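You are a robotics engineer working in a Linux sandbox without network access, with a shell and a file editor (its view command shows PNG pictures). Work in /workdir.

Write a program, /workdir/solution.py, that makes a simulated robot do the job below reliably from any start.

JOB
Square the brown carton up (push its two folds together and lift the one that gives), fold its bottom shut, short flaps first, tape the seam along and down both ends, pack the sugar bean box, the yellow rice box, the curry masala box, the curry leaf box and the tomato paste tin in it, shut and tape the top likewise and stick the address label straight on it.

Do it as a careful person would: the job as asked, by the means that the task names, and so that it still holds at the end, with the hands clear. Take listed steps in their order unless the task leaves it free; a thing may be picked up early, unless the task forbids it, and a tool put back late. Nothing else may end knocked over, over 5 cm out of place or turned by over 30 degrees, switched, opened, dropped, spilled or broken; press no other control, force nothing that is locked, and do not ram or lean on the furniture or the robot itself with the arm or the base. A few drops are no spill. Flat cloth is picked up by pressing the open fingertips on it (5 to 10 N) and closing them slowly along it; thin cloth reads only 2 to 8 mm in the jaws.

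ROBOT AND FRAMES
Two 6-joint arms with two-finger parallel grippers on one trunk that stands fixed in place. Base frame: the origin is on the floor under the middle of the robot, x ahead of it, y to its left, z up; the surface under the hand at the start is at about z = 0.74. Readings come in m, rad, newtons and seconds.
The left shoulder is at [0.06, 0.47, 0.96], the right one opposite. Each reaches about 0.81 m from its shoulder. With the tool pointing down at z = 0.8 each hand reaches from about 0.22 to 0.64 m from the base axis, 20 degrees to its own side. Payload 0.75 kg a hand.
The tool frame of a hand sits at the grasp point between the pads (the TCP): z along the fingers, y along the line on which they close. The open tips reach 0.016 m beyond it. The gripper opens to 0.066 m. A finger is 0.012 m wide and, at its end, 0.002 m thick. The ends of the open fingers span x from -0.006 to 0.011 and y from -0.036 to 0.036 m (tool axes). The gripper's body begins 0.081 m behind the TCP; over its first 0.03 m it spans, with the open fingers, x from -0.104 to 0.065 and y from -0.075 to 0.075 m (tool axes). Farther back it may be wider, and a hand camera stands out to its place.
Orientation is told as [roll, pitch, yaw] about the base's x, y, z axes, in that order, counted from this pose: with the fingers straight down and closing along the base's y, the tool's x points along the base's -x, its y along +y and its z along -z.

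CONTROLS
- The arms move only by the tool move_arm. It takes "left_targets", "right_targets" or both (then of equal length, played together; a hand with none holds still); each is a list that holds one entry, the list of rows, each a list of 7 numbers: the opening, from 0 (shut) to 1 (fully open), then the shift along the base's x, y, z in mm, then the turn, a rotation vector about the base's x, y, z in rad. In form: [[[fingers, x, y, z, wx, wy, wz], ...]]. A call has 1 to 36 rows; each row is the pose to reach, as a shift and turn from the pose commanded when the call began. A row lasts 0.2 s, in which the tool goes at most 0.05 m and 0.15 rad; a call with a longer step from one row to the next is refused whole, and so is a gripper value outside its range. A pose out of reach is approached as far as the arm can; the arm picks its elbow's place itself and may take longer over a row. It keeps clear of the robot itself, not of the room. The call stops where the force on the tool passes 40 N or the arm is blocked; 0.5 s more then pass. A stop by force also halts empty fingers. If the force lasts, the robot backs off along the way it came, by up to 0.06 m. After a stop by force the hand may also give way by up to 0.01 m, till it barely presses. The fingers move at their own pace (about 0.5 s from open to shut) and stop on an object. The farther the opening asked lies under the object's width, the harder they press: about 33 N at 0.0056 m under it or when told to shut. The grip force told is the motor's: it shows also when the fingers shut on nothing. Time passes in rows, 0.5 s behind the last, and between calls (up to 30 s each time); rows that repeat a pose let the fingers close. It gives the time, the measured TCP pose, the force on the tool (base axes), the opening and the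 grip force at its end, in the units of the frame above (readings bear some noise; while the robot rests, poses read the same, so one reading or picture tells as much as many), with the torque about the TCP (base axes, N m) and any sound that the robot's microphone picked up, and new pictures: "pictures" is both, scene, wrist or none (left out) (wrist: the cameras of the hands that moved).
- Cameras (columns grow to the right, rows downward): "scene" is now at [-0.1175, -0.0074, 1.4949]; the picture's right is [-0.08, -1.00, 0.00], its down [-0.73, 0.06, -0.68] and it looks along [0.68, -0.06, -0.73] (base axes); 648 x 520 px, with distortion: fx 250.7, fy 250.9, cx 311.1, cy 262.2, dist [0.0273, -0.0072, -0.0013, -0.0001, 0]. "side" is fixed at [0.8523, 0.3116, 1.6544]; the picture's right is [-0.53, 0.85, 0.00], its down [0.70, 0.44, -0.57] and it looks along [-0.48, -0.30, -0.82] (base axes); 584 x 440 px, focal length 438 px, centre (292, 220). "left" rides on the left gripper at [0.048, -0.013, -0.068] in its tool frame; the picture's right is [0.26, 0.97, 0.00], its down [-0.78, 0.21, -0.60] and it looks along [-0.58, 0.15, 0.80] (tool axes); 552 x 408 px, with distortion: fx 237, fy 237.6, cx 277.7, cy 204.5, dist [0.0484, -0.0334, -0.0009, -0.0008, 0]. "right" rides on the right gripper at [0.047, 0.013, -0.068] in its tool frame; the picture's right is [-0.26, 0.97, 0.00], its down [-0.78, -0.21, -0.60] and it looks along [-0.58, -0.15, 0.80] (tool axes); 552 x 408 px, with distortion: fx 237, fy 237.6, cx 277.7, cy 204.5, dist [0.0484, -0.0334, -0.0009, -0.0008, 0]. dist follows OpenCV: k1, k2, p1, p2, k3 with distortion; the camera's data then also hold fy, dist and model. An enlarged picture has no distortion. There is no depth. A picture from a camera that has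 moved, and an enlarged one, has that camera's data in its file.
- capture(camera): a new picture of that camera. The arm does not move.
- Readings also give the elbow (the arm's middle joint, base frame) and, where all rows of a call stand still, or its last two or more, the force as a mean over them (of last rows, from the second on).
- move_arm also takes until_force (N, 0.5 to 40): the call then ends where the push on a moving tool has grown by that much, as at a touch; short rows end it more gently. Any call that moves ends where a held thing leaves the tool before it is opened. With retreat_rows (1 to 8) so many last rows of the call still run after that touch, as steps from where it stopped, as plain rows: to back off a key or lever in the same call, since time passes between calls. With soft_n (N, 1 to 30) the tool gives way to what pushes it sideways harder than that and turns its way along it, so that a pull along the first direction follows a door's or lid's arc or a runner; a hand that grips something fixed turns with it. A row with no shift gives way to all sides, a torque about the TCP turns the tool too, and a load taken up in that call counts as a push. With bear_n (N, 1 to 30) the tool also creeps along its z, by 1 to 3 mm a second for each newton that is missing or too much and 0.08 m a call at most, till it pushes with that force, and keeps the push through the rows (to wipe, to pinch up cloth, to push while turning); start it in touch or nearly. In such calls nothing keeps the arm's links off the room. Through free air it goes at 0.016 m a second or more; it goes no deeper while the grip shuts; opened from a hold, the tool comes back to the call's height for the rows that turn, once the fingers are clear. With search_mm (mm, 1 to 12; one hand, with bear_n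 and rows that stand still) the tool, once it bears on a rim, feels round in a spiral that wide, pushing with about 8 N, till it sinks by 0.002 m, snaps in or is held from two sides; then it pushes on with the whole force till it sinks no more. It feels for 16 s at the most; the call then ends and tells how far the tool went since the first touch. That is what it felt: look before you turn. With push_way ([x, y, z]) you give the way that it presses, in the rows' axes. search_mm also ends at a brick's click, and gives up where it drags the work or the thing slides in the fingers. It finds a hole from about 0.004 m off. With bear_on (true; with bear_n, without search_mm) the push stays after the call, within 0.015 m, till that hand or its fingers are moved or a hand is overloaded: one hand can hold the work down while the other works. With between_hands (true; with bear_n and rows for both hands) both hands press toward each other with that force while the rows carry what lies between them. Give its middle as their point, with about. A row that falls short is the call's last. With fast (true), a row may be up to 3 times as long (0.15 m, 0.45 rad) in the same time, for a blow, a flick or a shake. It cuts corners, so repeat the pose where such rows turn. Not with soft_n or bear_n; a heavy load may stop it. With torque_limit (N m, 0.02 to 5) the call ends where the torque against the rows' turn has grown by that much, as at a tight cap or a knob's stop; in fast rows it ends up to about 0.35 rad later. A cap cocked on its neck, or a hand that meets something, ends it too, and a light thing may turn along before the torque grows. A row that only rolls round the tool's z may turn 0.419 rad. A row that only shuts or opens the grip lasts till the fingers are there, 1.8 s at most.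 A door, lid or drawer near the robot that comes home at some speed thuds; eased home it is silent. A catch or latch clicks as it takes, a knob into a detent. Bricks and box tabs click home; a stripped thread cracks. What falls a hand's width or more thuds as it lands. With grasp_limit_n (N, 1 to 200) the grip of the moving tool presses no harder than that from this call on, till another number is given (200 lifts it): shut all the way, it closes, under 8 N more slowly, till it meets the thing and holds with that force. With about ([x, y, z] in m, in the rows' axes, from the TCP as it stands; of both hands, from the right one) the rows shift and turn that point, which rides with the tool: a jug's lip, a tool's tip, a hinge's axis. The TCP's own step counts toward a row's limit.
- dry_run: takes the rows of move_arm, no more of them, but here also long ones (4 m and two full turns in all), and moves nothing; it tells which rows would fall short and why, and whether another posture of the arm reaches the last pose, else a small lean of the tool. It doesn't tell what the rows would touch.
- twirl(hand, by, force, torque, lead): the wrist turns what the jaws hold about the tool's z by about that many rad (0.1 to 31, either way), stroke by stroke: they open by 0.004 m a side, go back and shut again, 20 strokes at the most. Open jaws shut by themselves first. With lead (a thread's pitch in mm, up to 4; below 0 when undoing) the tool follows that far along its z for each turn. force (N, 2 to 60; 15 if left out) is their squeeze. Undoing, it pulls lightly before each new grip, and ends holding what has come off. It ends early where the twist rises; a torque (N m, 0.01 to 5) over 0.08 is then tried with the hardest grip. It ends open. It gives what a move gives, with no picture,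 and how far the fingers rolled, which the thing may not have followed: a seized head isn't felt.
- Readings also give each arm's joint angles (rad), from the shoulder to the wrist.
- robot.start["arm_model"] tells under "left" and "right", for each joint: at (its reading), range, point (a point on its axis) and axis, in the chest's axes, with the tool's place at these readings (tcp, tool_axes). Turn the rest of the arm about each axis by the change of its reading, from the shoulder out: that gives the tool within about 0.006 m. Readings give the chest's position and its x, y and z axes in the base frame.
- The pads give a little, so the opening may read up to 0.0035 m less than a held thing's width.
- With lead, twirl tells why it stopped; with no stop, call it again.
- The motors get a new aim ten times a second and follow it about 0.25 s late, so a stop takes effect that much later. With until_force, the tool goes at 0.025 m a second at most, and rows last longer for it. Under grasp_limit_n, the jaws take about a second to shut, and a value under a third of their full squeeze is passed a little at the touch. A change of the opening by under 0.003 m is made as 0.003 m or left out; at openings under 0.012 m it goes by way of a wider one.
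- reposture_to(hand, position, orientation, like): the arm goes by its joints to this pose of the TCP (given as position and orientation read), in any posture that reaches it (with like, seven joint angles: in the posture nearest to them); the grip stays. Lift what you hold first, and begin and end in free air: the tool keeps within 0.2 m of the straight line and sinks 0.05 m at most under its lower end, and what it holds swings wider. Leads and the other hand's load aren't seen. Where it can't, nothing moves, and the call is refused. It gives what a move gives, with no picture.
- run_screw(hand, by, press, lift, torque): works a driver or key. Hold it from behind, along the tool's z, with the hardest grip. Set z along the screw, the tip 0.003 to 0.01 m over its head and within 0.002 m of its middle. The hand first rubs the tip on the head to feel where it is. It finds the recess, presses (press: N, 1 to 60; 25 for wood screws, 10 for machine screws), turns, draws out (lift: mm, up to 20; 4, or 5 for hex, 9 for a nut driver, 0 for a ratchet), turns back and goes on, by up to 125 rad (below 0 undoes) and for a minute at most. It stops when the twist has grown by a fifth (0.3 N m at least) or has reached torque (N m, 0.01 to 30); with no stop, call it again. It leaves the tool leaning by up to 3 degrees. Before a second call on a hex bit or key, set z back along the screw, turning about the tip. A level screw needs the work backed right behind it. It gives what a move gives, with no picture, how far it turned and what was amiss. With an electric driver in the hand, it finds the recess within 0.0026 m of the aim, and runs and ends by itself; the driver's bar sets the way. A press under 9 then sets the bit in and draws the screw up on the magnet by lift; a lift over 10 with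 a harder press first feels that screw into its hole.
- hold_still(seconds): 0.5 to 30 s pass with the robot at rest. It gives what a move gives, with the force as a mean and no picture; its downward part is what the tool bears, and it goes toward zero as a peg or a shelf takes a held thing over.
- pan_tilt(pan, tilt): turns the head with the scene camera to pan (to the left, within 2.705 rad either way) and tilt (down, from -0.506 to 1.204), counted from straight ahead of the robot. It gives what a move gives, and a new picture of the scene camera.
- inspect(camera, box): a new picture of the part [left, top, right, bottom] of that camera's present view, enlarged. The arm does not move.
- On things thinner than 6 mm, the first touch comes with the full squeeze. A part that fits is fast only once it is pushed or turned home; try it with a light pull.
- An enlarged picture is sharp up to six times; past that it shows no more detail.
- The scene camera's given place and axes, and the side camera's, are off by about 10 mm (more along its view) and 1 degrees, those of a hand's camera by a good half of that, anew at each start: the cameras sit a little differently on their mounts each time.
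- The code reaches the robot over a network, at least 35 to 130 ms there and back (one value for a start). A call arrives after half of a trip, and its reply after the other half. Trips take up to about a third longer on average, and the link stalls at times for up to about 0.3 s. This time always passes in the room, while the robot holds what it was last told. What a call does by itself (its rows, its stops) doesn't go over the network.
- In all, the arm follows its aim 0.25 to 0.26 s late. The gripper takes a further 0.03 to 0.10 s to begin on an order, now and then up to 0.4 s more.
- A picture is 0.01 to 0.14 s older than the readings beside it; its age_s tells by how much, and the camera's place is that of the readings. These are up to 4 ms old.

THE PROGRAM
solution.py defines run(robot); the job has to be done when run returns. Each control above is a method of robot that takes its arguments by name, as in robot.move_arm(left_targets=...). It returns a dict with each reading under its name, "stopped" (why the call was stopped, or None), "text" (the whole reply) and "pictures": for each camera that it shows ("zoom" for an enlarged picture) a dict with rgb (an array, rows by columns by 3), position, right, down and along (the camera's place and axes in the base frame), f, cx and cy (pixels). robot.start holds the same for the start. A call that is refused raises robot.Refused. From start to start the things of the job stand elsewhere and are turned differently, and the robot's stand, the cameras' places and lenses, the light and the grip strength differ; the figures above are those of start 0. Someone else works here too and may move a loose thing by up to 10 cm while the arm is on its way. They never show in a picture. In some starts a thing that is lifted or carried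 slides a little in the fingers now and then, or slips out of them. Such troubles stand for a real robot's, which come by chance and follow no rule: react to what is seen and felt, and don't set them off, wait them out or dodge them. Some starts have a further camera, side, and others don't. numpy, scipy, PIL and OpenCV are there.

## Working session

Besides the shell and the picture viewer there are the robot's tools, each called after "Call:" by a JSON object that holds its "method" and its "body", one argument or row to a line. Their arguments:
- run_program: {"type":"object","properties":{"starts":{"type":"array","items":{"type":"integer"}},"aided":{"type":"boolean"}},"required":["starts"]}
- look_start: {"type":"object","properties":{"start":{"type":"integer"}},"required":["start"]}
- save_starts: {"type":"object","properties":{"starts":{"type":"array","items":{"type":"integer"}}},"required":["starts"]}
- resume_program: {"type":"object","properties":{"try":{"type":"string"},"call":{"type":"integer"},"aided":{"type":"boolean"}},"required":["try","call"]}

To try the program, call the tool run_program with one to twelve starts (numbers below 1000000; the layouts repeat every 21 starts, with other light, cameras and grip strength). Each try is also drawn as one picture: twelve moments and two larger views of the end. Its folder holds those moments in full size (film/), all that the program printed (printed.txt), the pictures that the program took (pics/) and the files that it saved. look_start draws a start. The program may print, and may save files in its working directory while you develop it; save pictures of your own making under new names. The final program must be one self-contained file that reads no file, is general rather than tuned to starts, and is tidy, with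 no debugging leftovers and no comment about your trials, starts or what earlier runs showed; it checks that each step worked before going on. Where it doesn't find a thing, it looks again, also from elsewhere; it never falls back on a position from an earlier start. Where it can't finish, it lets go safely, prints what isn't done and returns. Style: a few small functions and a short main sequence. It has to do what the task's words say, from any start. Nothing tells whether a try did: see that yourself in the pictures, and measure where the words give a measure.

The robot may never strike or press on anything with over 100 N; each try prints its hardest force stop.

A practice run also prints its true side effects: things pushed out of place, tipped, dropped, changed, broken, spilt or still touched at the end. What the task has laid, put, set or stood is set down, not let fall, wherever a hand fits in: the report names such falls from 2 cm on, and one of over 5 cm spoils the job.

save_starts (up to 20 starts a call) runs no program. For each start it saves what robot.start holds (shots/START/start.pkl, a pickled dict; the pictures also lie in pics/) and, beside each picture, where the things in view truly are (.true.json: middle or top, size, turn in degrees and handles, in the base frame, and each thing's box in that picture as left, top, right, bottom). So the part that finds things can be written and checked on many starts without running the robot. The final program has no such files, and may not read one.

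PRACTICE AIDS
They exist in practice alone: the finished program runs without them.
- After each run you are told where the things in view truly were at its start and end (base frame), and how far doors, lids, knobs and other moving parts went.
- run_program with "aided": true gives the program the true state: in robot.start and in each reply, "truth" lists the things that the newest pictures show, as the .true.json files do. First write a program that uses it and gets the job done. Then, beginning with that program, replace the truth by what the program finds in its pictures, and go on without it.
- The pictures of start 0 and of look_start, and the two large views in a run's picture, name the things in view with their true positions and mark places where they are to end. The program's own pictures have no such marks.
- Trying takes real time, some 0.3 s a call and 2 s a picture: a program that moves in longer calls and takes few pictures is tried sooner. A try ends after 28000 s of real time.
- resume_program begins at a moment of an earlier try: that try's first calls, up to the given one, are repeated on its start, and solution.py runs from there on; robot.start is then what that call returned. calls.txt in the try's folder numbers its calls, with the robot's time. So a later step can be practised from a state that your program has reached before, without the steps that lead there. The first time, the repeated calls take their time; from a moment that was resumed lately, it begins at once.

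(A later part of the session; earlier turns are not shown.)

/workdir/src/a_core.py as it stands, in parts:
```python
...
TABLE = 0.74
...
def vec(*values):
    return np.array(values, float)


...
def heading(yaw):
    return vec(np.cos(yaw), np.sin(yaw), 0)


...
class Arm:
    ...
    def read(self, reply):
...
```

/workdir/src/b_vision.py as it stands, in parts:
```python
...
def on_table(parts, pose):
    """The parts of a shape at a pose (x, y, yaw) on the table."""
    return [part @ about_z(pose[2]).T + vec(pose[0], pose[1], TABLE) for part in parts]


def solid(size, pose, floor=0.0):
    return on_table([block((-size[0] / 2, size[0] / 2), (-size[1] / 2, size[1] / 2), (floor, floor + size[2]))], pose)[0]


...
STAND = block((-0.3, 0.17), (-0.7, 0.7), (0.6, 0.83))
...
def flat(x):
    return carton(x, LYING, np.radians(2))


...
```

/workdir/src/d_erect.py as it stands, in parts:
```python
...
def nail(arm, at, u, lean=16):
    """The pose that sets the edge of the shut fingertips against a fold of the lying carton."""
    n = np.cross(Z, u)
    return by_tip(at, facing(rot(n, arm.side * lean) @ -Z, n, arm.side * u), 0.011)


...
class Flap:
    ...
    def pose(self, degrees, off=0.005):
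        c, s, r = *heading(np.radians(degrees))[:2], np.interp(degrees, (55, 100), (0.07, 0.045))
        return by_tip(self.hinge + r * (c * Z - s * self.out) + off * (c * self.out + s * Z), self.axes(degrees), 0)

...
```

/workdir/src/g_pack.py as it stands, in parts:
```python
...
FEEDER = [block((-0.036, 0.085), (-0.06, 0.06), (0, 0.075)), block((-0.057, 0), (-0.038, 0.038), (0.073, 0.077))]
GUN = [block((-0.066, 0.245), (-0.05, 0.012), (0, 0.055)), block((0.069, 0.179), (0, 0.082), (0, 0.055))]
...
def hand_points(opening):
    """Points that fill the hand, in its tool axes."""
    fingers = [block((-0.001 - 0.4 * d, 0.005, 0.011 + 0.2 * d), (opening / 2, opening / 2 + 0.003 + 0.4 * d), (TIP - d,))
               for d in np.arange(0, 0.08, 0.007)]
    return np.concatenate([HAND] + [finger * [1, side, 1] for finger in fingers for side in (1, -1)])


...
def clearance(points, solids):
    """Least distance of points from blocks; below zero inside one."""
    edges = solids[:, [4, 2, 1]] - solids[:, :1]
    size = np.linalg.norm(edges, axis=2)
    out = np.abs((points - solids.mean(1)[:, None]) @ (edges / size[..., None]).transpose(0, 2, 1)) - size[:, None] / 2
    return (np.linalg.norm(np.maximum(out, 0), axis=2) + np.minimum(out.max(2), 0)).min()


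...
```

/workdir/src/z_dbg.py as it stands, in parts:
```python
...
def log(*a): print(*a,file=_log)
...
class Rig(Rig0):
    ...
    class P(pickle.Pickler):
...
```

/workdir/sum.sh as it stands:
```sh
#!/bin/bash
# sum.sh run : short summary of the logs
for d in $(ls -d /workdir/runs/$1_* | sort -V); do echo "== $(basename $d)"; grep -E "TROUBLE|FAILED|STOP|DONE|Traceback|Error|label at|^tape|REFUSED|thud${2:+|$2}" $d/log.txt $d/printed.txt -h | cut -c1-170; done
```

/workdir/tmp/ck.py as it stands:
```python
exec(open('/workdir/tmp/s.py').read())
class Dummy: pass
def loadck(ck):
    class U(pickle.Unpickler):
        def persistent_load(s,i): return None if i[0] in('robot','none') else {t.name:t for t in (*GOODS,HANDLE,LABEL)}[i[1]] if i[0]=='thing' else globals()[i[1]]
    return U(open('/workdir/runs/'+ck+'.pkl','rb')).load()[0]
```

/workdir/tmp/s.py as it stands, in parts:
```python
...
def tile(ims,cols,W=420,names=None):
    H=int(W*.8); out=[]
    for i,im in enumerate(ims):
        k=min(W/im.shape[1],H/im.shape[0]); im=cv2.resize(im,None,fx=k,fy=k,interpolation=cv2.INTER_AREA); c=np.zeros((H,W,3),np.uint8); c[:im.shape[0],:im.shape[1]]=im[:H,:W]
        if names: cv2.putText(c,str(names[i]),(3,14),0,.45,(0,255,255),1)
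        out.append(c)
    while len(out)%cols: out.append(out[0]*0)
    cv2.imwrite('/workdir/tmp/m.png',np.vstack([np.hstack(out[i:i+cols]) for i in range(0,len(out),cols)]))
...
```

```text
truly, at the start (base frame, m): brown carton middle [0.336, 0.034, 0.742], turned -99.0 degrees; sugar bean box middle [0.259, 0.241, 0.761], turned 100.0 degrees; brown carton inside top [0.292, 0.041, 0.828], turned -99.0 degrees; yellow rice box middle [0.412, 0.359, 0.761], turned 23.0 degrees; curry masala box middle [0.549, 0.122, 0.755], turned -90.0 degrees; curry leaf box middle [0.425, 0.263, 0.754], turned 8.0 degrees; tomato paste tin middle [0.266, -0.374, 0.759], turned -97.0 degrees; address label middle [0.546, 0.312, 0.815], turned -83.0 degrees; brown carton back wall middle [0.309, -0.133, 0.752], turned to 178.0 degrees (shut 90.0, open 0.0); brown carton back bottom flap middle [0.216, -0.118, 0.752], turned to 0.0 degrees (shut 90.0, open 0.0); brown carton front bottom flap middle [0.243, 0.049, 0.742], turned to 0.0 degrees (shut 90.0, open 0.0); brown carton left wall middle [0.341, 0.069, 0.749], turned to 2.0 degrees (shut 90.0, open 0.0); brown carton left bottom flap middle [0.252, 0.083, 0.749], turned to 0.0 degrees (shut 90.0, open 0.0); brown carton back top flap middle [0.401, -0.148, 0.752], turned to 0.0 degrees (shut 90.0, open 0.0); brown carton front top flap middle [0.428, 0.019, 0.742], turned to 0.0 degrees (shut 90.0, open 0.0); brown carton left top flap middle [0.43, 0.055, 0.749], turned to 0.0 degrees (shut 90.0, open 0.0)
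truly, at the end (base frame, m): brown carton middle [0.348, 0.059, 0.742], turned -99.0 degrees; sugar bean box middle [0.262, 0.252, 0.761], turned 99.0 degrees; brown carton inside top [0.304, 0.065, 0.829], turned -99.0 degrees; yellow rice box middle [0.412, 0.359, 0.761], turned 23.0 degrees; curry masala box middle [0.549, 0.122, 0.755], turned -90.0 degrees; curry leaf box middle [0.425, 0.263, 0.754], turned 8.0 degrees; tomato paste tin middle [0.266, -0.374, 0.759], turned -97.0 degrees; address label middle [0.546, 0.312, 0.815], turned -83.0 degrees; brown carton left wall middle [0.353, 0.093, 0.749], turned to 2.0 degrees (shut 90.0, open 0.0); brown carton left bottom flap middle [0.265, 0.107, 0.749], turned to -0.4 degrees (shut 90.0, open 0.0); brown carton back wall middle [0.322, -0.109, 0.752], turned to 178.0 degrees (shut 90.0, open 0.0); brown carton left top flap middle [0.442, 0.08, 0.749], turned to 0.0 degrees (shut 90.0, open 0.0); brown carton back bottom flap middle [0.229, -0.095, 0.751], turned to 0.4 degrees (shut 90.0, open 0.0); brown carton front bottom flap middle [0.255, 0.073, 0.743], turned to 0.8 degrees (shut 90.0, open 0.0); brown carton front top flap middle [0.441, 0.044, 0.742], turned to 0.0 degrees (shut 90.0, open 0.0); brown carton back top flap middle [0.415, -0.124, 0.752], turned to 0.0 degrees (shut 90.0, open 0.0)
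truly, parts that move: brown carton back wall turns from 90 (shut) to 0 (open) degrees: 178 at the start, 174.4 to 178 on the way, 178 at the end; brown carton back bottom flap turns from 90 (shut) to 0 (open) degrees: 0 at the start, 0 to 7.9 on the way, 0.4 at the end; brown carton front bottom flap turns from 90 (shut) to 0 (open) degrees: 0 at the start, 0 to 3.2 on the way, 0.8 at the end; brown carton left wall turns from 90 (shut) to 0 (open) degrees: 2 at the start, 2 to 5.6 on the way, 2 at the end; brown carton left bottom flap turns from 90 (shut) to 0 (open) degrees: 0 at the start, -2.5 to 0 on the way, -0.4 at the end; brown carton back top flap turns from 90 (shut) to 0 (open) degrees: 0 at the start, 0 to 0 on the way, 0 at the end; brown carton front top flap turns from 90 (shut) to 0 (open) degrees: 0 at the start, 0 to 0 on the way, 0 at the end; brown carton left top flap turns from 90 (shut) to 0 (open) degrees: 0 at the start, 0 to 0 on the way, 0 at the end
FAILED squaring the carton up stopped in row 1 (right hand): the force on the tool passed its limit at 46 N (the readings are from after the stop); the commanded pose is now the measured one

start 11: the program ran to its end; ended at 1072 s after 597 calls; force stops 2, the hardest at 47 N; side effects: pk carton back top is still touched; pk gun is still touched; picture: runs/074_start11/film.png
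truly, at the start (base frame, m): brown carton middle [0.376, 0.075, 0.742], turned -90.0 degrees; sugar bean box middle [0.261, 0.299, 0.761], turned -174.0 degrees; brown carton inside top [0.331, 0.075, 0.828], turned -90.0 degrees; yellow rice box middle [0.339, 0.416, 0.761], turned -121.0 degrees; curry masala box middle [0.463, 0.358, 0.755], turned 91.0 degrees; curry leaf box middle [0.564, 0.127, 0.754], turned -107.0 degrees; tomato paste tin middle [0.271, -0.285, 0.759], turned -90.0 degrees; address label middle [0.591, 0.3, 0.815], turned -90.0 degrees; brown carton back wall middle [0.376, -0.095, 0.752], turned to 178.0 degrees (shut 90.0, open 0.0); brown carton back bottom flap middle [0.282, -0.095, 0.752], turned to 0.0 degrees (shut 90.0, open 0.0); brown carton right bottom flap middle [0.286, -0.13, 0.745], turned to -0.0 degrees (shut 90.0, open 0.0); brown carton back top flap middle [0.47, -0.095, 0.752], turned to 0.0 degrees (shut 90.0, open 0.0); brown carton right top flap middle [0.466, -0.13, 0.745], turned to -0.0 degrees (shut 90.0, open 0.0); brown carton front bottom flap middle [0.282, 0.075, 0.742], turned to 0.0 degrees (shut 90.0, open 0.0); brown carton left wall middle [0.376, 0.11, 0.749], turned to 2.0 degrees (shut 90.0, open 0.0); brown carton left bottom flap middle [0.286, 0.11, 0.749], turned to 0.0 degrees (shut 90.0, open 0.0)
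truly, at the end (base frame, m): brown carton middle [0.362, -0.123, 0.792], turned 159.0 degrees; sugar bean box middle [0.328, -0.016, 0.768], turned -110.0 degrees; brown carton inside top [0.394, -0.042, 0.748], turned 159.0 degrees; yellow rice box middle [0.395, -0.045, 0.764], turned -111.0 degrees; curry masala box middle [0.319, -0.019, 0.804], turned 70.0 degrees; curry leaf box middle [0.394, -0.015, 0.799], turned 70.0 degrees; address label middle [0.591, 0.3, 0.815], turned -90.0 degrees; brown carton right top flap middle [0.319, -0.012, 0.839], turned to 89.8 degrees (shut 90.0, open 0.0); brown carton right wall middle [0.279, 0.003, 0.792], turned to 88.9 degrees (shut 90.0, open 0.0); brown carton back top flap middle [0.407, 0.0, 0.843], turned to 90.1 degrees (shut 90.0, open 0.0); brown carton front top flap middle [0.378, -0.083, 0.843], turned to 89.4 degrees (shut 90.0, open 0.0); brown carton right bottom flap middle [0.319, -0.012, 0.745], turned to 89.7 degrees (shut 90.0, open 0.0); red tape gun middle [0.328, -0.338, 0.769], turned 1.0 degrees; brown carton back wall middle [0.422, 0.04, 0.792], turned to 91.1 degrees (shut 90.0, open 0.0); brown carton back bottom flap middle [0.407, 0.0, 0.742], turned to 90.0 degrees (shut 90.0, open 0.0); brown carton front bottom flap middle [0.378, -0.083, 0.742], turned to 90.0 degrees (shut 90.0, open 0.0)
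truly, parts that move: brown carton back wall turns from 90 (shut) to 0 (open) degrees: 178 at the start, 45 to 178 on the way, 91.1 at the end; brown carton back bottom flap turns from 90 (shut) to 0 (open) degrees: 0 at the start, 0 to 90.3 on the way, 90 at the end; brown carton right bottom flap turns from 90 (shut) to 0 (open) degrees: -0 at the start, -1.1 to 151.8 on the way, 89.7 at the end; brown carton back top flap turns from 90 (shut) to 0 (open) degrees: 0 at the start, -62.7 to 90.3 on the way, 90.1 at the end; brown carton right top flap turns from 90 (shut) to 0 (open) degrees: -0 at the start, -0 to 105.4 on the way, 89.8 at the end; brown carton front bottom flap turns from 90 (shut) to 0 (open) degrees: 0 at the start, 0 to 90.3 on the way, 90 at the end; brown carton left wall turns from 90 (shut) to 0 (open) degrees: 2 at the start, 2 to 135 on the way, 88.8 at the end; brown carton left bottom flap turns from 90 (shut) to 0 (open) degrees: 0 at the start, -2.7 to 145.1 on the way, 89.7 at the end
FAILED taping the top stopped in row 5 (right hand): the force on the tool passed its limit at 40 N (the readings are from after the stop); the commanded pose is now the measured one

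start 12: the program ran to its end; ended at 886 s after 478 calls; force stops 0; side effects: none; picture: runs/074_start12/film.png
truly, at the start (base frame, m): brown carton middle [0.384, 0.025, 0.742], turned -75.0 degrees; sugar bean box middle [0.33, 0.243, 0.761], turned -27.0 degrees; brown carton inside top [0.341, 0.014, 0.828], turned -75.0 degrees; yellow rice box middle [0.536, 0.292, 0.761], turned 116.0 degrees; curry masala box middle [0.584, 0.138, 0.755], turned 106.0 degrees; curry leaf box middle [0.411, 0.381, 0.754], turned 128.0 degrees; tomato paste tin middle [0.317, -0.329, 0.759], turned -52.0 degrees; address label middle [0.648, 0.272, 0.815], turned -79.0 degrees; brown carton left bottom flap middle [0.288, 0.036, 0.749], turned to 0.0 degrees (shut 90.0, open 0.0); brown carton front bottom flap middle [0.293, 0.001, 0.742], turned to 0.0 degrees (shut 90.0, open 0.0); brown carton left wall middle [0.375, 0.059, 0.749], turned to 2.0 degrees (shut 90.0, open 0.0); brown carton back bottom flap middle [0.337, -0.163, 0.752], turned to 0.0 degrees (shut 90.0, open 0.0); brown carton back wall middle [0.428, -0.139, 0.752], turned to 178.0 degrees (shut 90.0, open 0.0); brown carton right bottom flap middle [0.35, -0.196, 0.745], turned to -0.0 degrees (shut 90.0, open 0.0); brown carton left top flap middle [0.461, 0.082, 0.749], turned to 0.0 degrees (shut 90.0, open 0.0); brown carton front top flap middle [0.474, 0.049, 0.742], turned to 0.0 degrees (shut 90.0, open 0.0)
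truly, at the end (base frame, m): brown carton middle [0.349, -0.112, 0.792], turned 157.0 degrees; sugar bean box middle [0.318, -0.004, 0.768], turned -111.0 degrees; brown carton inside top [0.383, -0.032, 0.748], turned 157.0 degrees; yellow rice box middle [0.383, -0.045, 0.764], turned 68.0 degrees; curry masala box middle [0.31, -0.006, 0.804], turned 67.0 degrees; curry leaf box middle [0.387, -0.007, 0.799], turned -113.0 degrees; tomato paste tin middle [0.354, -0.075, 0.804], turned 14.0 degrees; address label middle [0.392, 0.008, 0.845], turned -113.0 degrees; red tape gun middle [0.443, -0.381, 0.769], turned 21.0 degrees; brown carton front top flap middle [0.366, -0.072, 0.843], turned to 90.2 degrees (shut 90.0, open 0.0); brown carton left top flap middle [0.452, -0.064, 0.839], turned to 90.2 degrees (shut 90.0, open 0.0)
truly, parts that move: brown carton left bottom flap turns from 90 (shut) to 0 (open) degrees: 0 at the start, -2.9 to 150.1 on the way, 89.7 at the end; brown carton front bottom flap turns from 90 (shut) to 0 (open) degrees: 0 at the start, -1.5 to 90.3 on the way, 90 at the end; brown carton left wall turns from 90 (shut) to 0 (open) degrees: 2 at the start, 2 to 135 on the way, 87.8 at the end; brown carton back bottom flap turns from 90 (shut) to 0 (open) degrees: 0 at the start, -1.4 to 90.3 on the way, 90 at the end; brown carton back wall turns from 90 (shut) to 0 (open) degrees: 178 at the start, 45 to 178 on the way, 92.2 at the end; brown carton right bottom flap turns from 90 (shut) to 0 (open) degrees: -0 at the start, -0 to 148.6 on the way, 89.7 at the end; brown carton left top flap turns from 90 (shut) to 0 (open) degrees: 0 at the start, 0 to 149.3 on the way, 90.2 at the end; brown carton front top flap turns from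 90 (shut) to 0 (open) degrees: 0 at the start, -63 to 90.3 on the way, 90.2 at the end

start 13: the program ran to its end; ended at 134 s after 111 calls; force stops 0; side effects: none; picture: runs/074_start13/film.png
truly, at the start (base frame, m): brown carton middle [0.379, -0.044, 0.742], turned -91.0 degrees; sugar bean box middle [0.49, 0.284, 0.761], turned 83.0 degrees; brown carton inside top [0.335, -0.043, 0.828], turned -91.0 degrees; yellow rice box middle [0.336, 0.194, 0.761], turned 5.0 degrees; curry masala box middle [0.58, 0.117, 0.755], turned 121.0 degrees; curry leaf box middle [0.6, -0.086, 0.754], turned 79.0 degrees; tomato paste tin middle [0.289, -0.435, 0.759], turned 74.0 degrees; address label middle [0.697, 0.195, 0.815], turned -67.0 degrees; brown carton back wall middle [0.377, -0.214, 0.752], turned to 178.0 degrees (shut 90.0, open 0.0); brown carton back bottom flap middle [0.283, -0.212, 0.752], turned to 0.0 degrees (shut 90.0, open 0.0); brown carton back top flap middle [0.47, -0.215, 0.752], turned to 0.0 degrees (shut 90.0, open 0.0); brown carton front bottom flap middle [0.285, -0.042, 0.742], turned to 0.0 degrees (shut 90.0, open 0.0); brown carton left wall middle [0.38, -0.009, 0.749], turned to 2.0 degrees (shut 90.0, open 0.0); brown carton front top flap middle [0.473, -0.045, 0.742], turned to 0.0 degrees (shut 90.0, open 0.0); brown carton left bottom flap middle [0.29, -0.007, 0.749], turned to 0.0 degrees (shut 90.0, open 0.0); brown carton left top flap middle [0.47, -0.01, 0.749], turned to 0.0 degrees (shut 90.0, open 0.0)
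truly, at the end (base frame, m): brown carton middle [0.383, -0.076, 0.742], turned -88.0 degrees; sugar bean box middle [0.49, 0.284, 0.761], turned 83.0 degrees; brown carton inside top [0.339, -0.078, 0.828], turned -88.0 degrees; yellow rice box middle [0.336, 0.194, 0.761], turned 5.0 degrees; curry masala box middle [0.58, 0.117, 0.755], turned 121.0 degrees; curry leaf box middle [0.6, -0.086, 0.754], turned 79.0 degrees; tomato paste tin middle [0.289, -0.435, 0.759], turned 74.0 degrees; address label middle [0.697, 0.195, 0.815], turned -67.0 degrees; brown carton right bottom flap middle [0.297, -0.196, 0.828], turned to -0.0 degrees (shut 90.0, open 0.0); brown carton right wall middle [0.387, -0.193, 0.829], turned to 93.2 degrees (shut 90.0, open 0.0); red tape gun middle [0.502, -0.412, 0.769], turned 28.0 degrees; brown carton right top flap middle [0.477, -0.191, 0.828], turned to -0.0 degrees (shut 90.0, open 0.0); brown carton back bottom flap middle [0.289, -0.069, 0.915], turned to 0.1 degrees (shut 90.0, open 0.0); brown carton back wall middle [0.383, -0.067, 0.915], turned to 86.8 degrees (shut 90.0, open 0.0); brown carton back top flap middle [0.477, -0.064, 0.915], turned to 0.1 degrees (shut 90.0, open 0.0); brown carton left wall middle [0.38, 0.05, 0.828], turned to 93.2 degrees (shut 90.0, open 0.0)
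truly, parts that move: brown carton back wall turns from 90 (shut) to 0 (open) degrees: 178 at the start, 45 to 178 on the way, 86.8 at the end; brown carton back bottom flap turns from 90 (shut) to 0 (open) degrees: 0 at the start, 0 to 0.1 on the way, 0.1 at the end; brown carton back top flap turns from 90 (shut) to 0 (open) degrees: 0 at the start, 0 to 0.1 on the way, 0.1 at the end; brown carton front bottom flap turns from 90 (shut) to 0 (open) degrees: 0 at the start, 0 to 0 on the way, 0 at the end; brown carton left wall turns from 90 (shut) to 0 (open) degrees: 2 at the start, 2 to 135 on the way, 93.2 at the end; brown carton front top flap turns from 90 (shut) to 0 (open) degrees: 0 at the start, 0 to 0 on the way, 0 at the end; brown carton left bottom flap turns from 90 (shut) to 0 (open) degrees: 0 at the start, 0 to 0 on the way, -0 at the end; brown carton left top flap turns from 90 (shut) to 0 (open) degrees: 0 at the start, 0 to 0 on the way, -0 at the end
FAILED squaring the carton up the carton did not stay square

start 14: the program ran to its end; ended at 140 s after 102 calls; force stops 0; side effects: none; picture: runs/074_start14/film.png
truly, at the start (base frame, m): brown carton middle [0.426, 0.108, 0.742], turned -92.0 degrees; sugar bean box middle [0.353, 0.316, 0.761], turned 13.0 degrees; brown carton inside top [0.381, 0.109, 0.828], turned -92.0 degrees; yellow rice box middle [0.361, 0.446, 0.761], turned 88.0 degrees; curry masala box middle [0.631, 0.117, 0.755], turned -144.0 degrees; curry leaf box middle [0.463, 0.393, 0.754], turned 88.0 degrees; tomato paste tin middle [0.258, -0.256, 0.759], turned -29.0 degrees; address label middle [0.563, 0.413, 0.815], turned -73.0 degrees; brown carton back bottom flap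 middle [0.328, -0.059, 0.752], turned to 0.0 degrees (shut 90.0, open 0.0); brown carton right bottom flap middle [0.33, -0.095, 0.745], turned to -0.0 degrees (shut 90.0, open 0.0); brown carton back wall middle [0.421, -0.062, 0.752], turned to 178.0 degrees (shut 90.0, open 0.0); label feeder middle [0.588, 0.42, 0.777], turned -73.0 degrees; brown carton right wall middle [0.42, -0.097, 0.745], turned to 2.0 degrees (shut 90.0, open 0.0); brown carton front bottom flap middle [0.332, 0.11, 0.742], turned to 0.0 degrees (shut 90.0, open 0.0); brown carton left bottom flap middle [0.337, 0.145, 0.749], turned to 0.0 degrees (shut 90.0, open 0.0); brown carton left wall middle [0.427, 0.143, 0.749], turned to 2.0 degrees (shut 90.0, open 0.0)
truly, at the end (base frame, m): brown carton middle [0.431, 0.063, 0.742], turned -89.0 degrees; sugar bean box middle [0.353, 0.316, 0.761], turned 13.0 degrees; brown carton inside top [0.386, 0.062, 0.828], turned -89.0 degrees; yellow rice box middle [0.361, 0.446, 0.761], turned 88.0 degrees; curry masala box middle [0.631, 0.117, 0.755], turned -144.0 degrees; curry leaf box middle [0.463, 0.393, 0.754], turned 88.0 degrees; tomato paste tin middle [0.258, -0.256, 0.759], turned -29.0 degrees; address label middle [0.563, 0.413, 0.815], turned -73.0 degrees; brown carton left bottom flap middle [0.338, 0.187, 0.828], turned to -0.0 degrees (shut 90.0, open 0.0); brown carton left wall middle [0.428, 0.189, 0.828], turned to 93.2 degrees (shut 90.0, open 0.0); red tape gun middle [0.517, -0.307, 0.769], turned 18.0 degrees; brown carton left top flap middle [0.518, 0.192, 0.828], turned to -0.0 degrees (shut 90.0, open 0.0); label feeder middle [0.588, 0.42, 0.777], turned -73.0 degrees; brown carton back bottom flap middle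 [0.337, 0.07, 0.915], turned to 0.1 degrees (shut 90.0, open 0.0); brown carton back wall middle [0.431, 0.073, 0.915], turned to 86.8 degrees (shut 90.0, open 0.0); brown carton back top flap middle [0.525, 0.075, 0.915], turned to 0.1 degrees (shut 90.0, open 0.0)
truly, parts that move: brown carton back bottom flap turns from 90 (shut) to 0 (open) degrees: 0 at the start, 0 to 0.1 on the way, 0.1 at the end; brown carton right bottom flap turns from 90 (shut) to 0 (open) degrees: -0 at the start, -0 to -0 on the way, -0 at the end; brown carton back wall turns from 90 (shut) to 0 (open) degrees: 178 at the start, 45 to 178 on the way, 86.8 at the end; brown carton right wall turns from 90 (shut) to 0 (open) degrees: 2 at the start, 2 to 135 on the way, 93.7 at the end; brown carton front bottom flap turns from 90 (shut) to 0 (open) degrees: 0 at the start, 0 to 0 on the way, 0 at the end; brown carton left bottom flap turns from 90 (shut) to 0 (open) degrees: 0 at the start, 0 to 0 on the way, -0 at the end; brown carton left wall turns from 90 (shut) to 0 (open) degrees: 2 at the start, 2 to 135 on the way, 93.2 at the end; brown carton back top flap turns from 90 (shut) to 0 (open) degrees: 0 at the start, 0 to 0.1 on the way, 0.1 at the end
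FAILED squaring the carton up the carton did not stay square

start 16: the program ran to its end; ended at 301 s after 199 calls; force stops 0; side effects: none; picture: runs/074_start16/film.png
truly, at the start (base frame, m): brown carton middle [0.426, 0.072, 0.742], turned -91.0 degrees; sugar bean box middle [0.374, 0.28, 0.761], turned -72.0 degrees; brown carton inside top [0.381, 0.072, 0.828], turned -91.0 degrees; yellow rice box middle [0.278, 0.45, 0.761], turned 132.0 degrees; curry masala box middle [0.662, 0.176, 0.755], turned 43.0 degrees; curry leaf box middle [0.512, 0.318, 0.754], turned 59.0 degrees; tomato paste tin middle [0.231, -0.127, 0.759], turned 149.0 degrees; address label middle [0.618, 0.316, 0.815], turned -78.0 degrees; brown carton back bottom flap middle [0.33, -0.097, 0.752], turned to 0.0 degrees (shut 90.0, open 0.0); brown carton front bottom flap middle [0.332, 0.073, 0.742], turned to 0.0 degrees (shut 90.0, open 0.0); brown carton left bottom flap middle [0.336, 0.108, 0.749], turned to 0.0 degrees (shut 90.0, open 0.0); brown carton back wall middle [0.424, -0.098, 0.752], turned to 178.0 degrees (shut 90.0, open 0.0); brown carton left wall middle [0.426, 0.107, 0.749], turned to 2.0 degrees (shut 90.0, open 0.0); brown carton back top flap middle [0.517, -0.1, 0.752], turned to 0.0 degrees (shut 90.0, open 0.0); brown carton front top flap middle [0.52, 0.07, 0.742], turned to 0.0 degrees (shut 90.0, open 0.0); brown carton left top flap middle [0.516, 0.106, 0.749], turned to 0.0 degrees (shut 90.0, open 0.0)
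truly, at the end (base frame, m): brown carton middle [0.426, 0.072, 0.742], turned -91.0 degrees; sugar bean box middle [0.374, 0.28, 0.761], turned -72.0 degrees; brown carton inside top [0.381, 0.072, 0.828], turned -91.0 degrees; yellow rice box middle [0.278, 0.45, 0.761], turned 132.0 degrees; curry masala box middle [0.662, 0.176, 0.755], turned 43.0 degrees; curry leaf box middle [0.512, 0.318, 0.754], turned 59.0 degrees; tomato paste tin middle [0.231, -0.127, 0.759], turned 149.0 degrees; address label middle [0.618, 0.316, 0.815], turned -78.0 degrees; red tape gun middle [0.39, -0.342, 0.769], turned 7.0 degrees; brown carton right bottom flap middle [0.333, -0.132, 0.745], turned to -0.0 degrees (shut 90.0, open 0.0); label feeder middle [0.643, 0.321, 0.777], turned -78.0 degrees; brown carton left bottom flap middle [0.336, 0.108, 0.749], turned to 0.0 degrees (shut 90.0, open 0.0); brown carton right wall middle [0.423, -0.134, 0.745], turned to 2.0 degrees (shut 90.0, open 0.0); brown carton left wall middle [0.426, 0.107, 0.749], turned to 2.0 degrees (shut 90.0, open 0.0); brown carton back bottom flap middle [0.33, -0.097, 0.752], turned to 0.0 degrees (shut 90.0, open 0.0)
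truly, parts that move: brown carton back bottom flap turns from 90 (shut) to 0 (open) degrees: 0 at the start, 0 to 0 on the way, 0 at the end; brown carton front bottom flap turns from 90 (shut) to 0 (open) degrees: 0 at the start, 0 to 0 on the way, 0 at the end; brown carton left bottom flap turns from 90 (shut) to 0 (open) degrees: 0 at the start, 0 to 0 on the way, 0 at the end; brown carton back wall turns from 90 (shut) to 0 (open) degrees: 178 at the start, 178 to 178 on the way, 178 at the end; brown carton left wall turns from 90 (shut) to 0 (open) degrees: 2 at the start, 2 to 2 on the way, 2 at the end; brown carton back top flap turns from 90 (shut) to 0 (open) degrees: 0 at the start, 0 to 0 on the way, 0 at the end; brown carton front top flap turns from 90 (shut) to 0 (open) degrees: 0 at the start, 0 to 0 on the way, 0 at the end; brown carton left top flap turns from 90 (shut) to 0 (open) degrees: 0 at the start, 0 to 0 on the way, 0 at the end
FAILED finding the things the tomato paste tin was not found
```

```bash
cd /workdir && ./sum.sh 074 | cut -c1-150 | sed 's/the force on the tool passed its limit at//; s/(the readings are from after the[a-z ;)]*//' | grep -v STOP | head -90
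```

```text
== 074_start0
[133] TROUBLE stopped in row 1 (right hand):  54 N :1070 push_folds:1
[174] TROUBLE the fingers slid over the folds attempt:1070 push_folds:1025
tape 1 [0.3, 0.36, 0.34, 0.34, 0.32, 0.33, 0.08]
tape -1 [0.31, 0.29, 0.28, 0.29, 0.28, 0.27, 0.01]
[372] TROUBLE the sugar bean box was not where it had been seen put_in:1708 pick:1646
tape 1 [0.29, 0.28, 0.28, 0.28, 0.21, 0.2, 0.17]
tape -1 [0.25, 0.28, 0.27, 0.26, 0.24, 0.25, 0.25]
label at (array([0.0023, 0.0412]), np.float64(0.1)) 1.0
DONE
== 074_start3
tape 1 [0.22, 0.33, 0.33, 0.3, 0.32, 0.31, 0.21]
tape -1 [0.3, 0.27, 0.26, 0.25, 0.26, 0.23, 0.02]
[360] TROUBLE stopped in row 13 (right hand): the arm was blocked (hand on something outside); the commanded pose is now the fold_top:1217 release:114
[439] TROUBLE the tape did not take hold tape_shut:1436 start_tape:1379
[515] TROUBLE the tape tore tape_shut:1437 finish_tape:1395
[592] TROUBLE the tape tore tape_shut:1437 finish_tape:1395
FAILED taping the top the tape tore
FAILED taping the top the tape tore
== 074_start4
[98] TROUBLE the carton did not open attempt:1071 raise_fold:1052
[139] TROUBLE the fingers slid over the folds attempt:1070 push_folds:1025
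[141] TROUBLE stopped in row 1 (left hand):  51 N _up:1073 withdraw:4
FAILED squaring the carton up stopped in row 1 (left hand):  51 N 
FAILED squaring the carton up stopped in row 1 (left hand):  51 N 
== 074_start7
[97] TROUBLE the fingers slid over the folds attempt:1070 push_folds:1025
[138] TROUBLE the fingers slid over the folds attempt:1070 push_folds:1025
[177] TROUBLE the carton did not open attempt:1071 raise_fold:1052
[202] TROUBLE stopped in row 1 (right hand):  42 N :1070 push_folds:1
[226] TROUBLE stopped in row 3 (right hand):  57 N :1069 reach_folds:
[227] TROUBLE stopped in row 3 (right hand):  57 N _up:1073
FAILED squaring the carton up stopped in row 3 (right hand):  57 N 
FAILED squaring the carton up stopped in row 3 (right hand):  57 N 
== 074_start8
tape 1 [0.3, 0.34, 0.33, 0.31, 0.31, 0.29, 0.02]
tape -1 [0.27, 0.25, 0.25, 0.25, 0.26, 0.23, 0.0]
tape 1 [0.21, 0.21, 0.2, 0.2, 0.19, 0.19, 0.18]
tape -1 [0.27, 0.26, 0.25, 0.25, 0.2, 0.25, 0.27]
label at (array([0.0012, 0.04  ]), np.float64(0.1)) 1.0
DONE
== 074_start9
[80] TROUBLE stopped in row 11 (right hand):  47 N (the readings are from after th attempt:1069 reach_folds:1
[103] TROUBLE stopped in row 11 (right hand):  40 N (the readings are from after th attempt:1069 reach_folds:
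[126] TROUBLE stopped in row 11 (right hand):  40 N (the readings are from after th attempt:1069 reach_folds:
[163] TROUBLE the carton did not open attempt:1071 raise_fold:1052
tape 1 [0.11, -0.0, -0.01, -0.01, -0.0, -0.01, 0.02]
tape -1 [0.03, -0.0, 0.01, 0.0, 0.01, 0.0, -0.0]
[319] TROUBLE the tape does not run down both ends tape_shut:1443 check_tape:1425
tape 1 [0.27, 0.4, 0.35, 0.35, 0.36, 0.35, 0.25]
tape -1 [0.0, -0.0, 0.01, 0.01, -0.0, 0.01, -0.0]
[399] TROUBLE the tape does not run down both ends tape_shut:1443 check_tape:1425
tape 1 [0.3, 0.35, 0.38, 0.36, 0.34, 0.35, 0.07]
tape -1 [-0.0, 0.01, -0.0, -0.0, 0.0, 0.01, -0.0]
[478] TROUBLE the tape does not run down both ends tape_shut:1443 check_tape:1425
FAILED shutting and taping the bottom the tape does not run down both ends
FAILED shutting and taping the bottom the tape does not run down both ends
== 074_start10
[83] TROUBLE stopped in row 3 (right hand):  54 N :1069 reach_folds:1
[107] TROUBLE stopped in row 3 (right hand):  47 N :1069 reach_folds:
[131] TROUBLE stopped in row 3 (right hand):  44 N :1069 reach_folds:
[169] TROUBLE the carton did not open attempt:1071 raise_fold:1052
[204] TROUBLE stopped in row 1 (right hand):  46 N :1070 push_folds:1
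[205] TROUBLE stopped in row 1 (right hand):  46 N _up:1073
FAILED squaring the carton up stopped in row 1 (right hand):  46 N 
FAILED squaring the carton up stopped in row 1 (right hand):  46 N 
== 074_start11
tape 1 [0.39, 0.33, 0.31, 0.29, 0.28, 0.27, 0.0]
tape -1 [0.3, 0.25, 0.25, 0.24, 0.25, 0.24, 0.04]
[269] TROUBLE the yellow rice box was not where it had been seen put_in:1708 pick:1646
[439] TROUBLE the tape tore tape_shut:1437 finish_tape:1395
[505] TROUBLE stopped in row 17 (right hand): the held thing left the tool; the commanded pose is now the measured one tape_shut:1442 put_back:1343 sw
[553] TROUBLE stopped in row 4 (right hand):  47 N :1309
[573] REFUSED reposture_to it found no way there; nothing moved
[579] TROUBLE a pose was out of reach take:1309
[594] TROUBLE stopped in row 5 (right hand):  40 N :1302 slide:1277
[595] TROUBLE stopped in row 5 (right hand):  40 N _shut:1434
FAILED taping the top stopped in row 5 (right hand):  40 N 
FAILED taping the top stopped in row 5 (right hand):  40 N 
== 074_start12
tape 1 [0.4, 0.38, 0.36, 0.36, 0.36, 0.36, -0.0]
tape -1 [0.28, 0.26, 0.25, 0.25, 0.25, 0.25, 0.05]
tape 1 [0.29, 0.27, 0.26, 0.24, 0.16, 0.15, 0.12]
tape -1 [0.17, 0.26, 0.24, 0.23, 0.23, 0.24, 0.23]
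label at (array([0.0011, 0.0403]), np.float64(0.1)) 1.0
DONE
== 074_start13
[110] TROUBLE the carton did not stay square square_up:1075
FAILED squaring the carton up the carton did not stay square
FAILED squaring the carton up the carton did not stay square
```

```bash
cd /workdir && for n in 13 14; do tail -7 runs/074_start$n/log.txt | cut -c1-150 | grep -E "see|TROUB"; done; for n in 0 4 7; do echo == $n; sed -n '/finding the things/,/squaring the carton up/p' runs/074_start$n/log.txt | grep -vE "^\[[0-9]+\]  [lr] p" | head -24 | cut -c1-140; done
```

```text
see tube [ 0.391  -0.0876] [-88.1 105.2] 0.79 
[110] TROUBLE the carton did not stay square square_up:1075
see tube [0.4395 0.0914] [-88.6  74.6] 0.77 
[101] TROUBLE the carton did not stay square square_up:1075
== 0
checkpoint 112 finding the things 139 cpu 9
still flat 0.0002 0.95
[123] down l p[0.311 0.113 0.756] dp[0 0 3] dR[-0.   0.1 -0.1] f[-5  9 12] w0.0 q[0.9 0.5 1.9 0.3 0.4 2.3]
[123] down r p[ 0.387 -0.34   0.756] dp[-1 -1  3] dR[-0.1  0.4 -0.3] f[-9 -5 18] w0.0 q[0.2 0.5 2.1 0.5 0.6 1.2]
-0.0007 0.0003 [-0.0001, -0.0023] [-2.1  2.2  2.2] [-3.4 -0.6  1.6]
-0.0006 0.0006 [0.0017, 0.0019] [ 4.  -5.2 -3.2] [-0.8 -0.1 -3.8]
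-0.0009 0.0005 [-0.0012, -0.0027] [-2.   0.2  5. ] [-3.7 -1.6  1.9]
-0.0007 -0.0002 [0.0008, 0.0026] [ 3.  -2.8 -3. ] [ 0.  -1.2 -3.4]
-0.0003 0.0048 [0.0009, 0.0016] [-4.2  5.9  8.9] [-5.3 -9.7 13.1]
0.0 0.0111 [0.0012, 0.001] [-9.3 13.  14.4] [ -8.4 -17.8  20.5]
0.0004 0.0165 [0.001, 0.0013] [-12.1  16.   19. ] [-10.1 -25.3  26.3]
[133]  STOP stopped in row 1 (right hand): the force on the tool passed its limit at 54 N (the readings are from after the stop); the comman
[133] TROUBLE stopped in row 1 (right hand): the force on the tool passed its limit at 54 N (the readings are from after the attempt:1070 pu
[134]  fbf=0 kbf=0 ktf=0 kw=178 lbf=0 ltf=0 lw=2 ([0.353, -0.022, 0.743], -81.0, 1)
still flat 0.0002 0.94
[157] down l p[0.317 0.12  0.756] dp[0 0 3] dR[-0.  -0.2 -0.4] f[-5  9 14] w0.0 q[0.9 0.5 2.  0.4 0.4 2.3]
[157] down r p[ 0.378 -0.335  0.756] dp[-1 -1  3] dR[ 0.   0.1 -0. ] f[-9 -4 20] w0.0 q[0.2 0.4 2.2 0.5 0.6 1.2]
-0.001 0.0007 [0.0028, -0.0012] [-1.2  1.4 -3.6] [-1.2  0.2  1.6]
-0.0017 -0.0011 [-0.0015, -0.0013] [-0.5  0.   9.7] [ 0.6 -0.2 -3.6]
-0.0028 -0.0001 [0.0027, 0.0031] [ 3.9 -3.9 -3.4] [-0.6 -0.7 -2.6]
-0.0024 0.0004 [-0.0012, -0.0024] [1.5 1.2 7.7] [-4.5 -2.2  2.2]
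-0.002 0.0006 [-0.0002, 0.0026] [ 0.2  1.3 -0.2] [-0.8 -0.5 -4. ]
-0.0007 0.0012 [-0.0014, -0.0006] [-2.9  2.2  4.4] [-5.6 -5.4  8. ]
-0.0 0.0029 [-0.0008, -0.0006] [ 1.6  0.7 -3.4] [-4.1 -6.1  9.2]
== 4
checkpoint 72 finding the things 79 cpu 6
still flat 0.0002 1.0
[83] down l p[0.271 0.106 0.755] dp[-1  1  2] dR[ 0.4  0.2 -0.1] f[-6 12 17] w0.0 q[1.  0.5 2.  0.2 0.3 2.8]
[83] down r p[ 0.431 -0.325  0.755] dp[1 1 2] dR[ 0.1  0.1 -0.1] f[-1 -1 10] w0.0 q[0.2 0.6 1.9 0.4 0.8 1.1]
-0.0006 -0.0009 [-0.0008, -0.0018] [ 3.7 -3.7 -3.8] [-0.1  0.1  1.5]
-0.0018 -0.0006 [0.0007, 0.002] [ 2.  -4.3 -4.9] [ 2.6  0.2 -3.6]
-0.0015 -0.0004 [0.0007, -0.0023] [ 3.1 -5.6 -4.4] [ 2.3 -1.3  2.4]
-0.0021 0.0011 [0.0009, 0.0039] [0.  1.2 1.8] [ 4.6  0.2 -3.6]
-0.0018 0.0022 [-0.0012, -0.001] [ 0.8  0.6 10.8] [ 2.5 -3.9  9.6]
-0.0003 0.0005 [-0.0013, 0.0023] [ 0.7  1.4 -2.1] [ 3.2  0.1 -3.1]
0.0002 0.0039 [-0.0001, 0.0012] [-1.6  3.5 -3.8] [-2.1 -7.  13.3]
0.0012 0.0096 [0.0002, 0.0011] [-2.6  5.8 -1.5] [ -5.2 -11.9  20.4]
0.003 0.0146 [-0.001, 0.0008] [-5.4 11.2  7.3] [ -4.6 -15.9  24.1]
0.005 0.0184 [-0.0009, 0.0011] [-8.  15.3  9.7] [ -3.3 -19.5  24.7]
[96] 22: 0.0275 l p[0.273 0.098 0.759] dp[ 0 -1  1] dR[-0.1 -0.2 -0. ] f[ 3 -5 -3] w0.0 q[1.  0.5 2.  0.2 0.3 2.8]
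[96] 22: 0.0275 r p[ 0.413 -0.266  0.818] dp[-1  0  0] dR[ 0.1 -0.  -0.1] f[ 2  0 -3] w0.0 q[0.4 0.4 1.9 0.4 0.9 1.4]
[96]  fbf=-0 kbf=-0 ktf=0 kw=178 lbf=0 ltf=0 lw=2 ([0.344, -0.019, 0.742], -71.0, 0)
[98] TROUBLE the carton did not open attempt:1071 raise_fold:1052
[99]  fbf=-0 kbf=-0 ktf=0 kw=178 lbf=0 ltf=0 lw=2 ([0.344, -0.02, 0.744], -71.0, 1)
still flat 0.0001 1.0
[122] down l p[0.272 0.108 0.755] dp[-1  0  3] dR[ 0.2 -0.1  0.1] f[-8 13 15] w0.0 q[1.  0.5 2.  0.1 0.3 2.8]
[122] down r p[ 0.434 -0.322  0.755] dp[-1 -2  2] dR[-0.1  0.5  0. ] f[-5 -4 15] w0.0 q[0.2 0.6 1.9 0.4 0.8 1.2]
0.0019 -0.0007 [0.0, 0.0028] [ 1.5 -2.2 -3.4] [-0.8  0.8 -4.5]
0.0027 0.0004 [-0.0007, -0.0022] [-2.5  3.3  2. ] [1.8 0.6 3. ]
== 7
checkpoint 69 finding the things 61 cpu 6
still flat 0.0001 0.98
[80] down l p[0.367 0.172 0.754] dp[ 0 -1  1] dR[-0.  -0.1 -0.4] f[-6  6  7] w0.0 q[0.7 0.6 1.9 0.5 0.6 1.7]
[80] down r p[ 0.298 -0.27   0.77 ] dp[11  9 17] dR[ 2.2 -2.8 -0.4] f[-2  2 29] w0.0 q[0.6 0.3 2.5 0.9 0.3 1.4]
0.0004 -0.0006 [-0.0001, 0.001] [ 5.3 -5.2 -3.8] [-0.2 -1.2 -3.4]
0.001 -0.0009 [-0.0001, 0.0022] [ 4.8 -5.1 -3.4] [-4.2 -2.7  2.5]
0.0012 -0.0017 [0.0001, -0.0007] [ 0.5 -0.7 -3.6] [-2.6 -2.5  2.4]
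0.0006 -0.0017 [0.0005, 0.0007] [ 0.2  0.5 -1.1] [-5.  -3.1  0.9]
-0.0015 -0.0019 [0.0012, 0.0001] [ 2.  -2.  -0.5] [-4.3 -3.5  1.6]
-0.0 -0.0017 [-0.0006, -0.0005] [ 4.1 -4.2 -2.8] [-3.6 -4.6  2. ]
0.0004 -0.0012 [-0.0, -0.0009] [-1.1  1.8 -3. ] [-4.8 -3.8  2. ]
0.0004 -0.0013 [-0.0005, 0.0001] [-3.8  3.7  2. ] [-4.5 -3.3  1.7]
-0.0004 -0.001 [-0.0007, 0.0009] [-5.   2.6  1.8] [-4.2 -3.8  2.5]
0.001 -0.0017 [-0.0006, -0.0002] [ 2.4 -2.4 -3.5] [-4.  -3.8  2.1]
0.0004 -0.0009 [0.0015, 0.0004] [-0.8  1.5 -3.7] [-5.  -4.1  1.6]
0.0006 -0.0014 [-0.001, -0.0002] [ 4.8 -2.5 -2.3] [-4.  -4.3  1.2]
0.0013 -0.0009 [-0.0011, 0.0004] [ 0.1  0.4 -3.1] [-3.2 -4.8  1.9]
0.0001 -0.0005 [0.0013, -0.0006] [-3.4  2.6  1.3] [-4.1 -5.2  2.4]
[97] TROUBLE the fingers slid over the folds attempt:1070 push_folds:1025
[98]  fbf=0 ftf=0 kbf=0 ktf=0 kw=178 lbf=0 ltf=0 lw=2 ([0.361, 0.025, 0.742], -100.0, 0)
still flat 0.0001 0.98
[121] down l p[0.368 0.172 0.754] dp[ 1 -1  1] dR[-0.  -0.1  0. ] f[-7  9 12] w0.0 q[0.7 0.6 1.9 0.5 0.6 1.7]
[121] down r p[ 0.295 -0.274  0.764] dp[ 8  5 12] dR[ 1.3 -1.8 -1. ] f[-1  2 22] w0.0 q[0.6 0.3 2.5 0.9 0.3 1.5]
0.0002 -0.0008 [0.0009, 0.0] [ 5.4 -3.8 -4.5] [-2.2 -2.2  2.2]
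```

```bash
cd /workdir && cat >> tmp/ck.py <<'E'
def first_ck(run):
    fs=sorted(glob.glob(f'/workdir/runs/{run}/ck*.pkl'),key=lambda f:int(f.split('ck')[-1][:-4]))
    return loadck(fs[0][14:-4]) if fs else None
def flat_pose(run):
    l=[l for l in open(f'/workdir/runs/{run}/log.txt') if l.startswith('calibration')][-1]
    return vec(*map(float,l[l.index('[')+1:l.index(']')].split()))
RUNS={n:f'074_start{n}' for n in (0,3,4,7,8,9,10,11,12,13,14)}; RUNS.update({n:f'070_start{n}' for n in (1,2,5,6)})
E
cat > tmp/a.py <<'E'
exec(open('/workdir/tmp/ck.py').read())
ims=[];nm=[]
H=hand_points(0)
for n in sorted(RUNS):
    job=first_ck(RUNS[n]); pose=flat_pose(RUNS[n]); b=job.bench; u=heading(pose[2])
    things={'gun':np.array(on_table(GUN,job.gun.pose)),**{t.name[:6]:solid(t.size,p)[None] for t,p in b.goods.items()},'feed':np.array(on_table(FEEDER,b.label)),'stand':STAND[None]}
    out=[]; im=np.full((330,420,3),255,np.uint8); px=lambda P:np.int32(np.c_[210-P[:,1]*380,320-P[:,0]*380])
    for k,S in things.items():
        for s in S: cv2.polylines(im,[cv2.convexHull(px(s))],True,(0,0,255) if k=='gun' else (0,150,0),1)
    cv2.polylines(im,[cv2.convexHull(px(np.concatenate(flat(pose))))],True,(0,100,200),1)
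    for arm in job.rig.arms:
        p,R=nail(arm,on_table([vec(arm.side*(.205+(.024 if arm.side<0 else .009)),-.02,0)],pose)[0],u); P=p+H@R.T
        for q in px(P[P[:,2]<TABLE+.075]): cv2.circle(im,tuple(map(int,q)),1,(255,0,0),-1)
        out.append(min((round(float(clearance(P,S)),3),k) for k,S in things.items()))
    print(n,pose,out); ims.append(im); nm.append(n)
tile(ims,4,330,nm)
E
python3 tmp/a.py
```

```text
0 [ 0.37  -0.11  -1.401] [(0.035, 'yellow'), (-0.003, 'gun')]
1 [ 0.426  0.038 -1.579] [(-0.01, 'sugar '), (0.006, 'gun')]
2 [ 0.374 -0.094 -1.398] [(0.013, 'sugar '), (0.007, 'gun')]
3 [ 0.316 -0.027 -1.479] [(-0.014, 'sugar '), (0.007, 'gun')]
4 [ 0.37  -0.103 -1.218] [(0.007, 'stand'), (-0.016, 'gun')]
5 [ 0.459  0.005 -1.407] [(-0.016, 'sugar '), (0.007, 'gun')]
6 [ 0.378 -0.139 -1.472] [(0.016, 'yellow'), (0.015, 'gun')]
7 [ 0.346 -0.057 -1.747] [(0.029, 'sugar '), (-0.015, 'tomato')]
8 [ 0.404 -0.012 -1.382] [(-0.004, 'sugar '), (-0.011, 'gun')]
9 [ 0.491 -0.068 -1.686] [(0.012, 'sugar '), (-0.026, 'gun')]
10 [ 0.326 -0.046 -1.726] [(0.02, 'yellow'), (0.018, 'stand')]
11 [ 0.376 -0.014 -1.573] [(0.013, 'sugar '), (0.006, 'gun')]
12 [ 0.405 -0.058 -1.308] [(-0.0, 'sugar '), (-0.01, 'gun')]
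13 [ 0.378 -0.127 -1.582] [(0.012, 'yellow'), (0.007, 'gun')]
14 [ 0.426  0.021 -1.6  ] [(-0.002, 'sugar '), (0.016, 'gun')]
```

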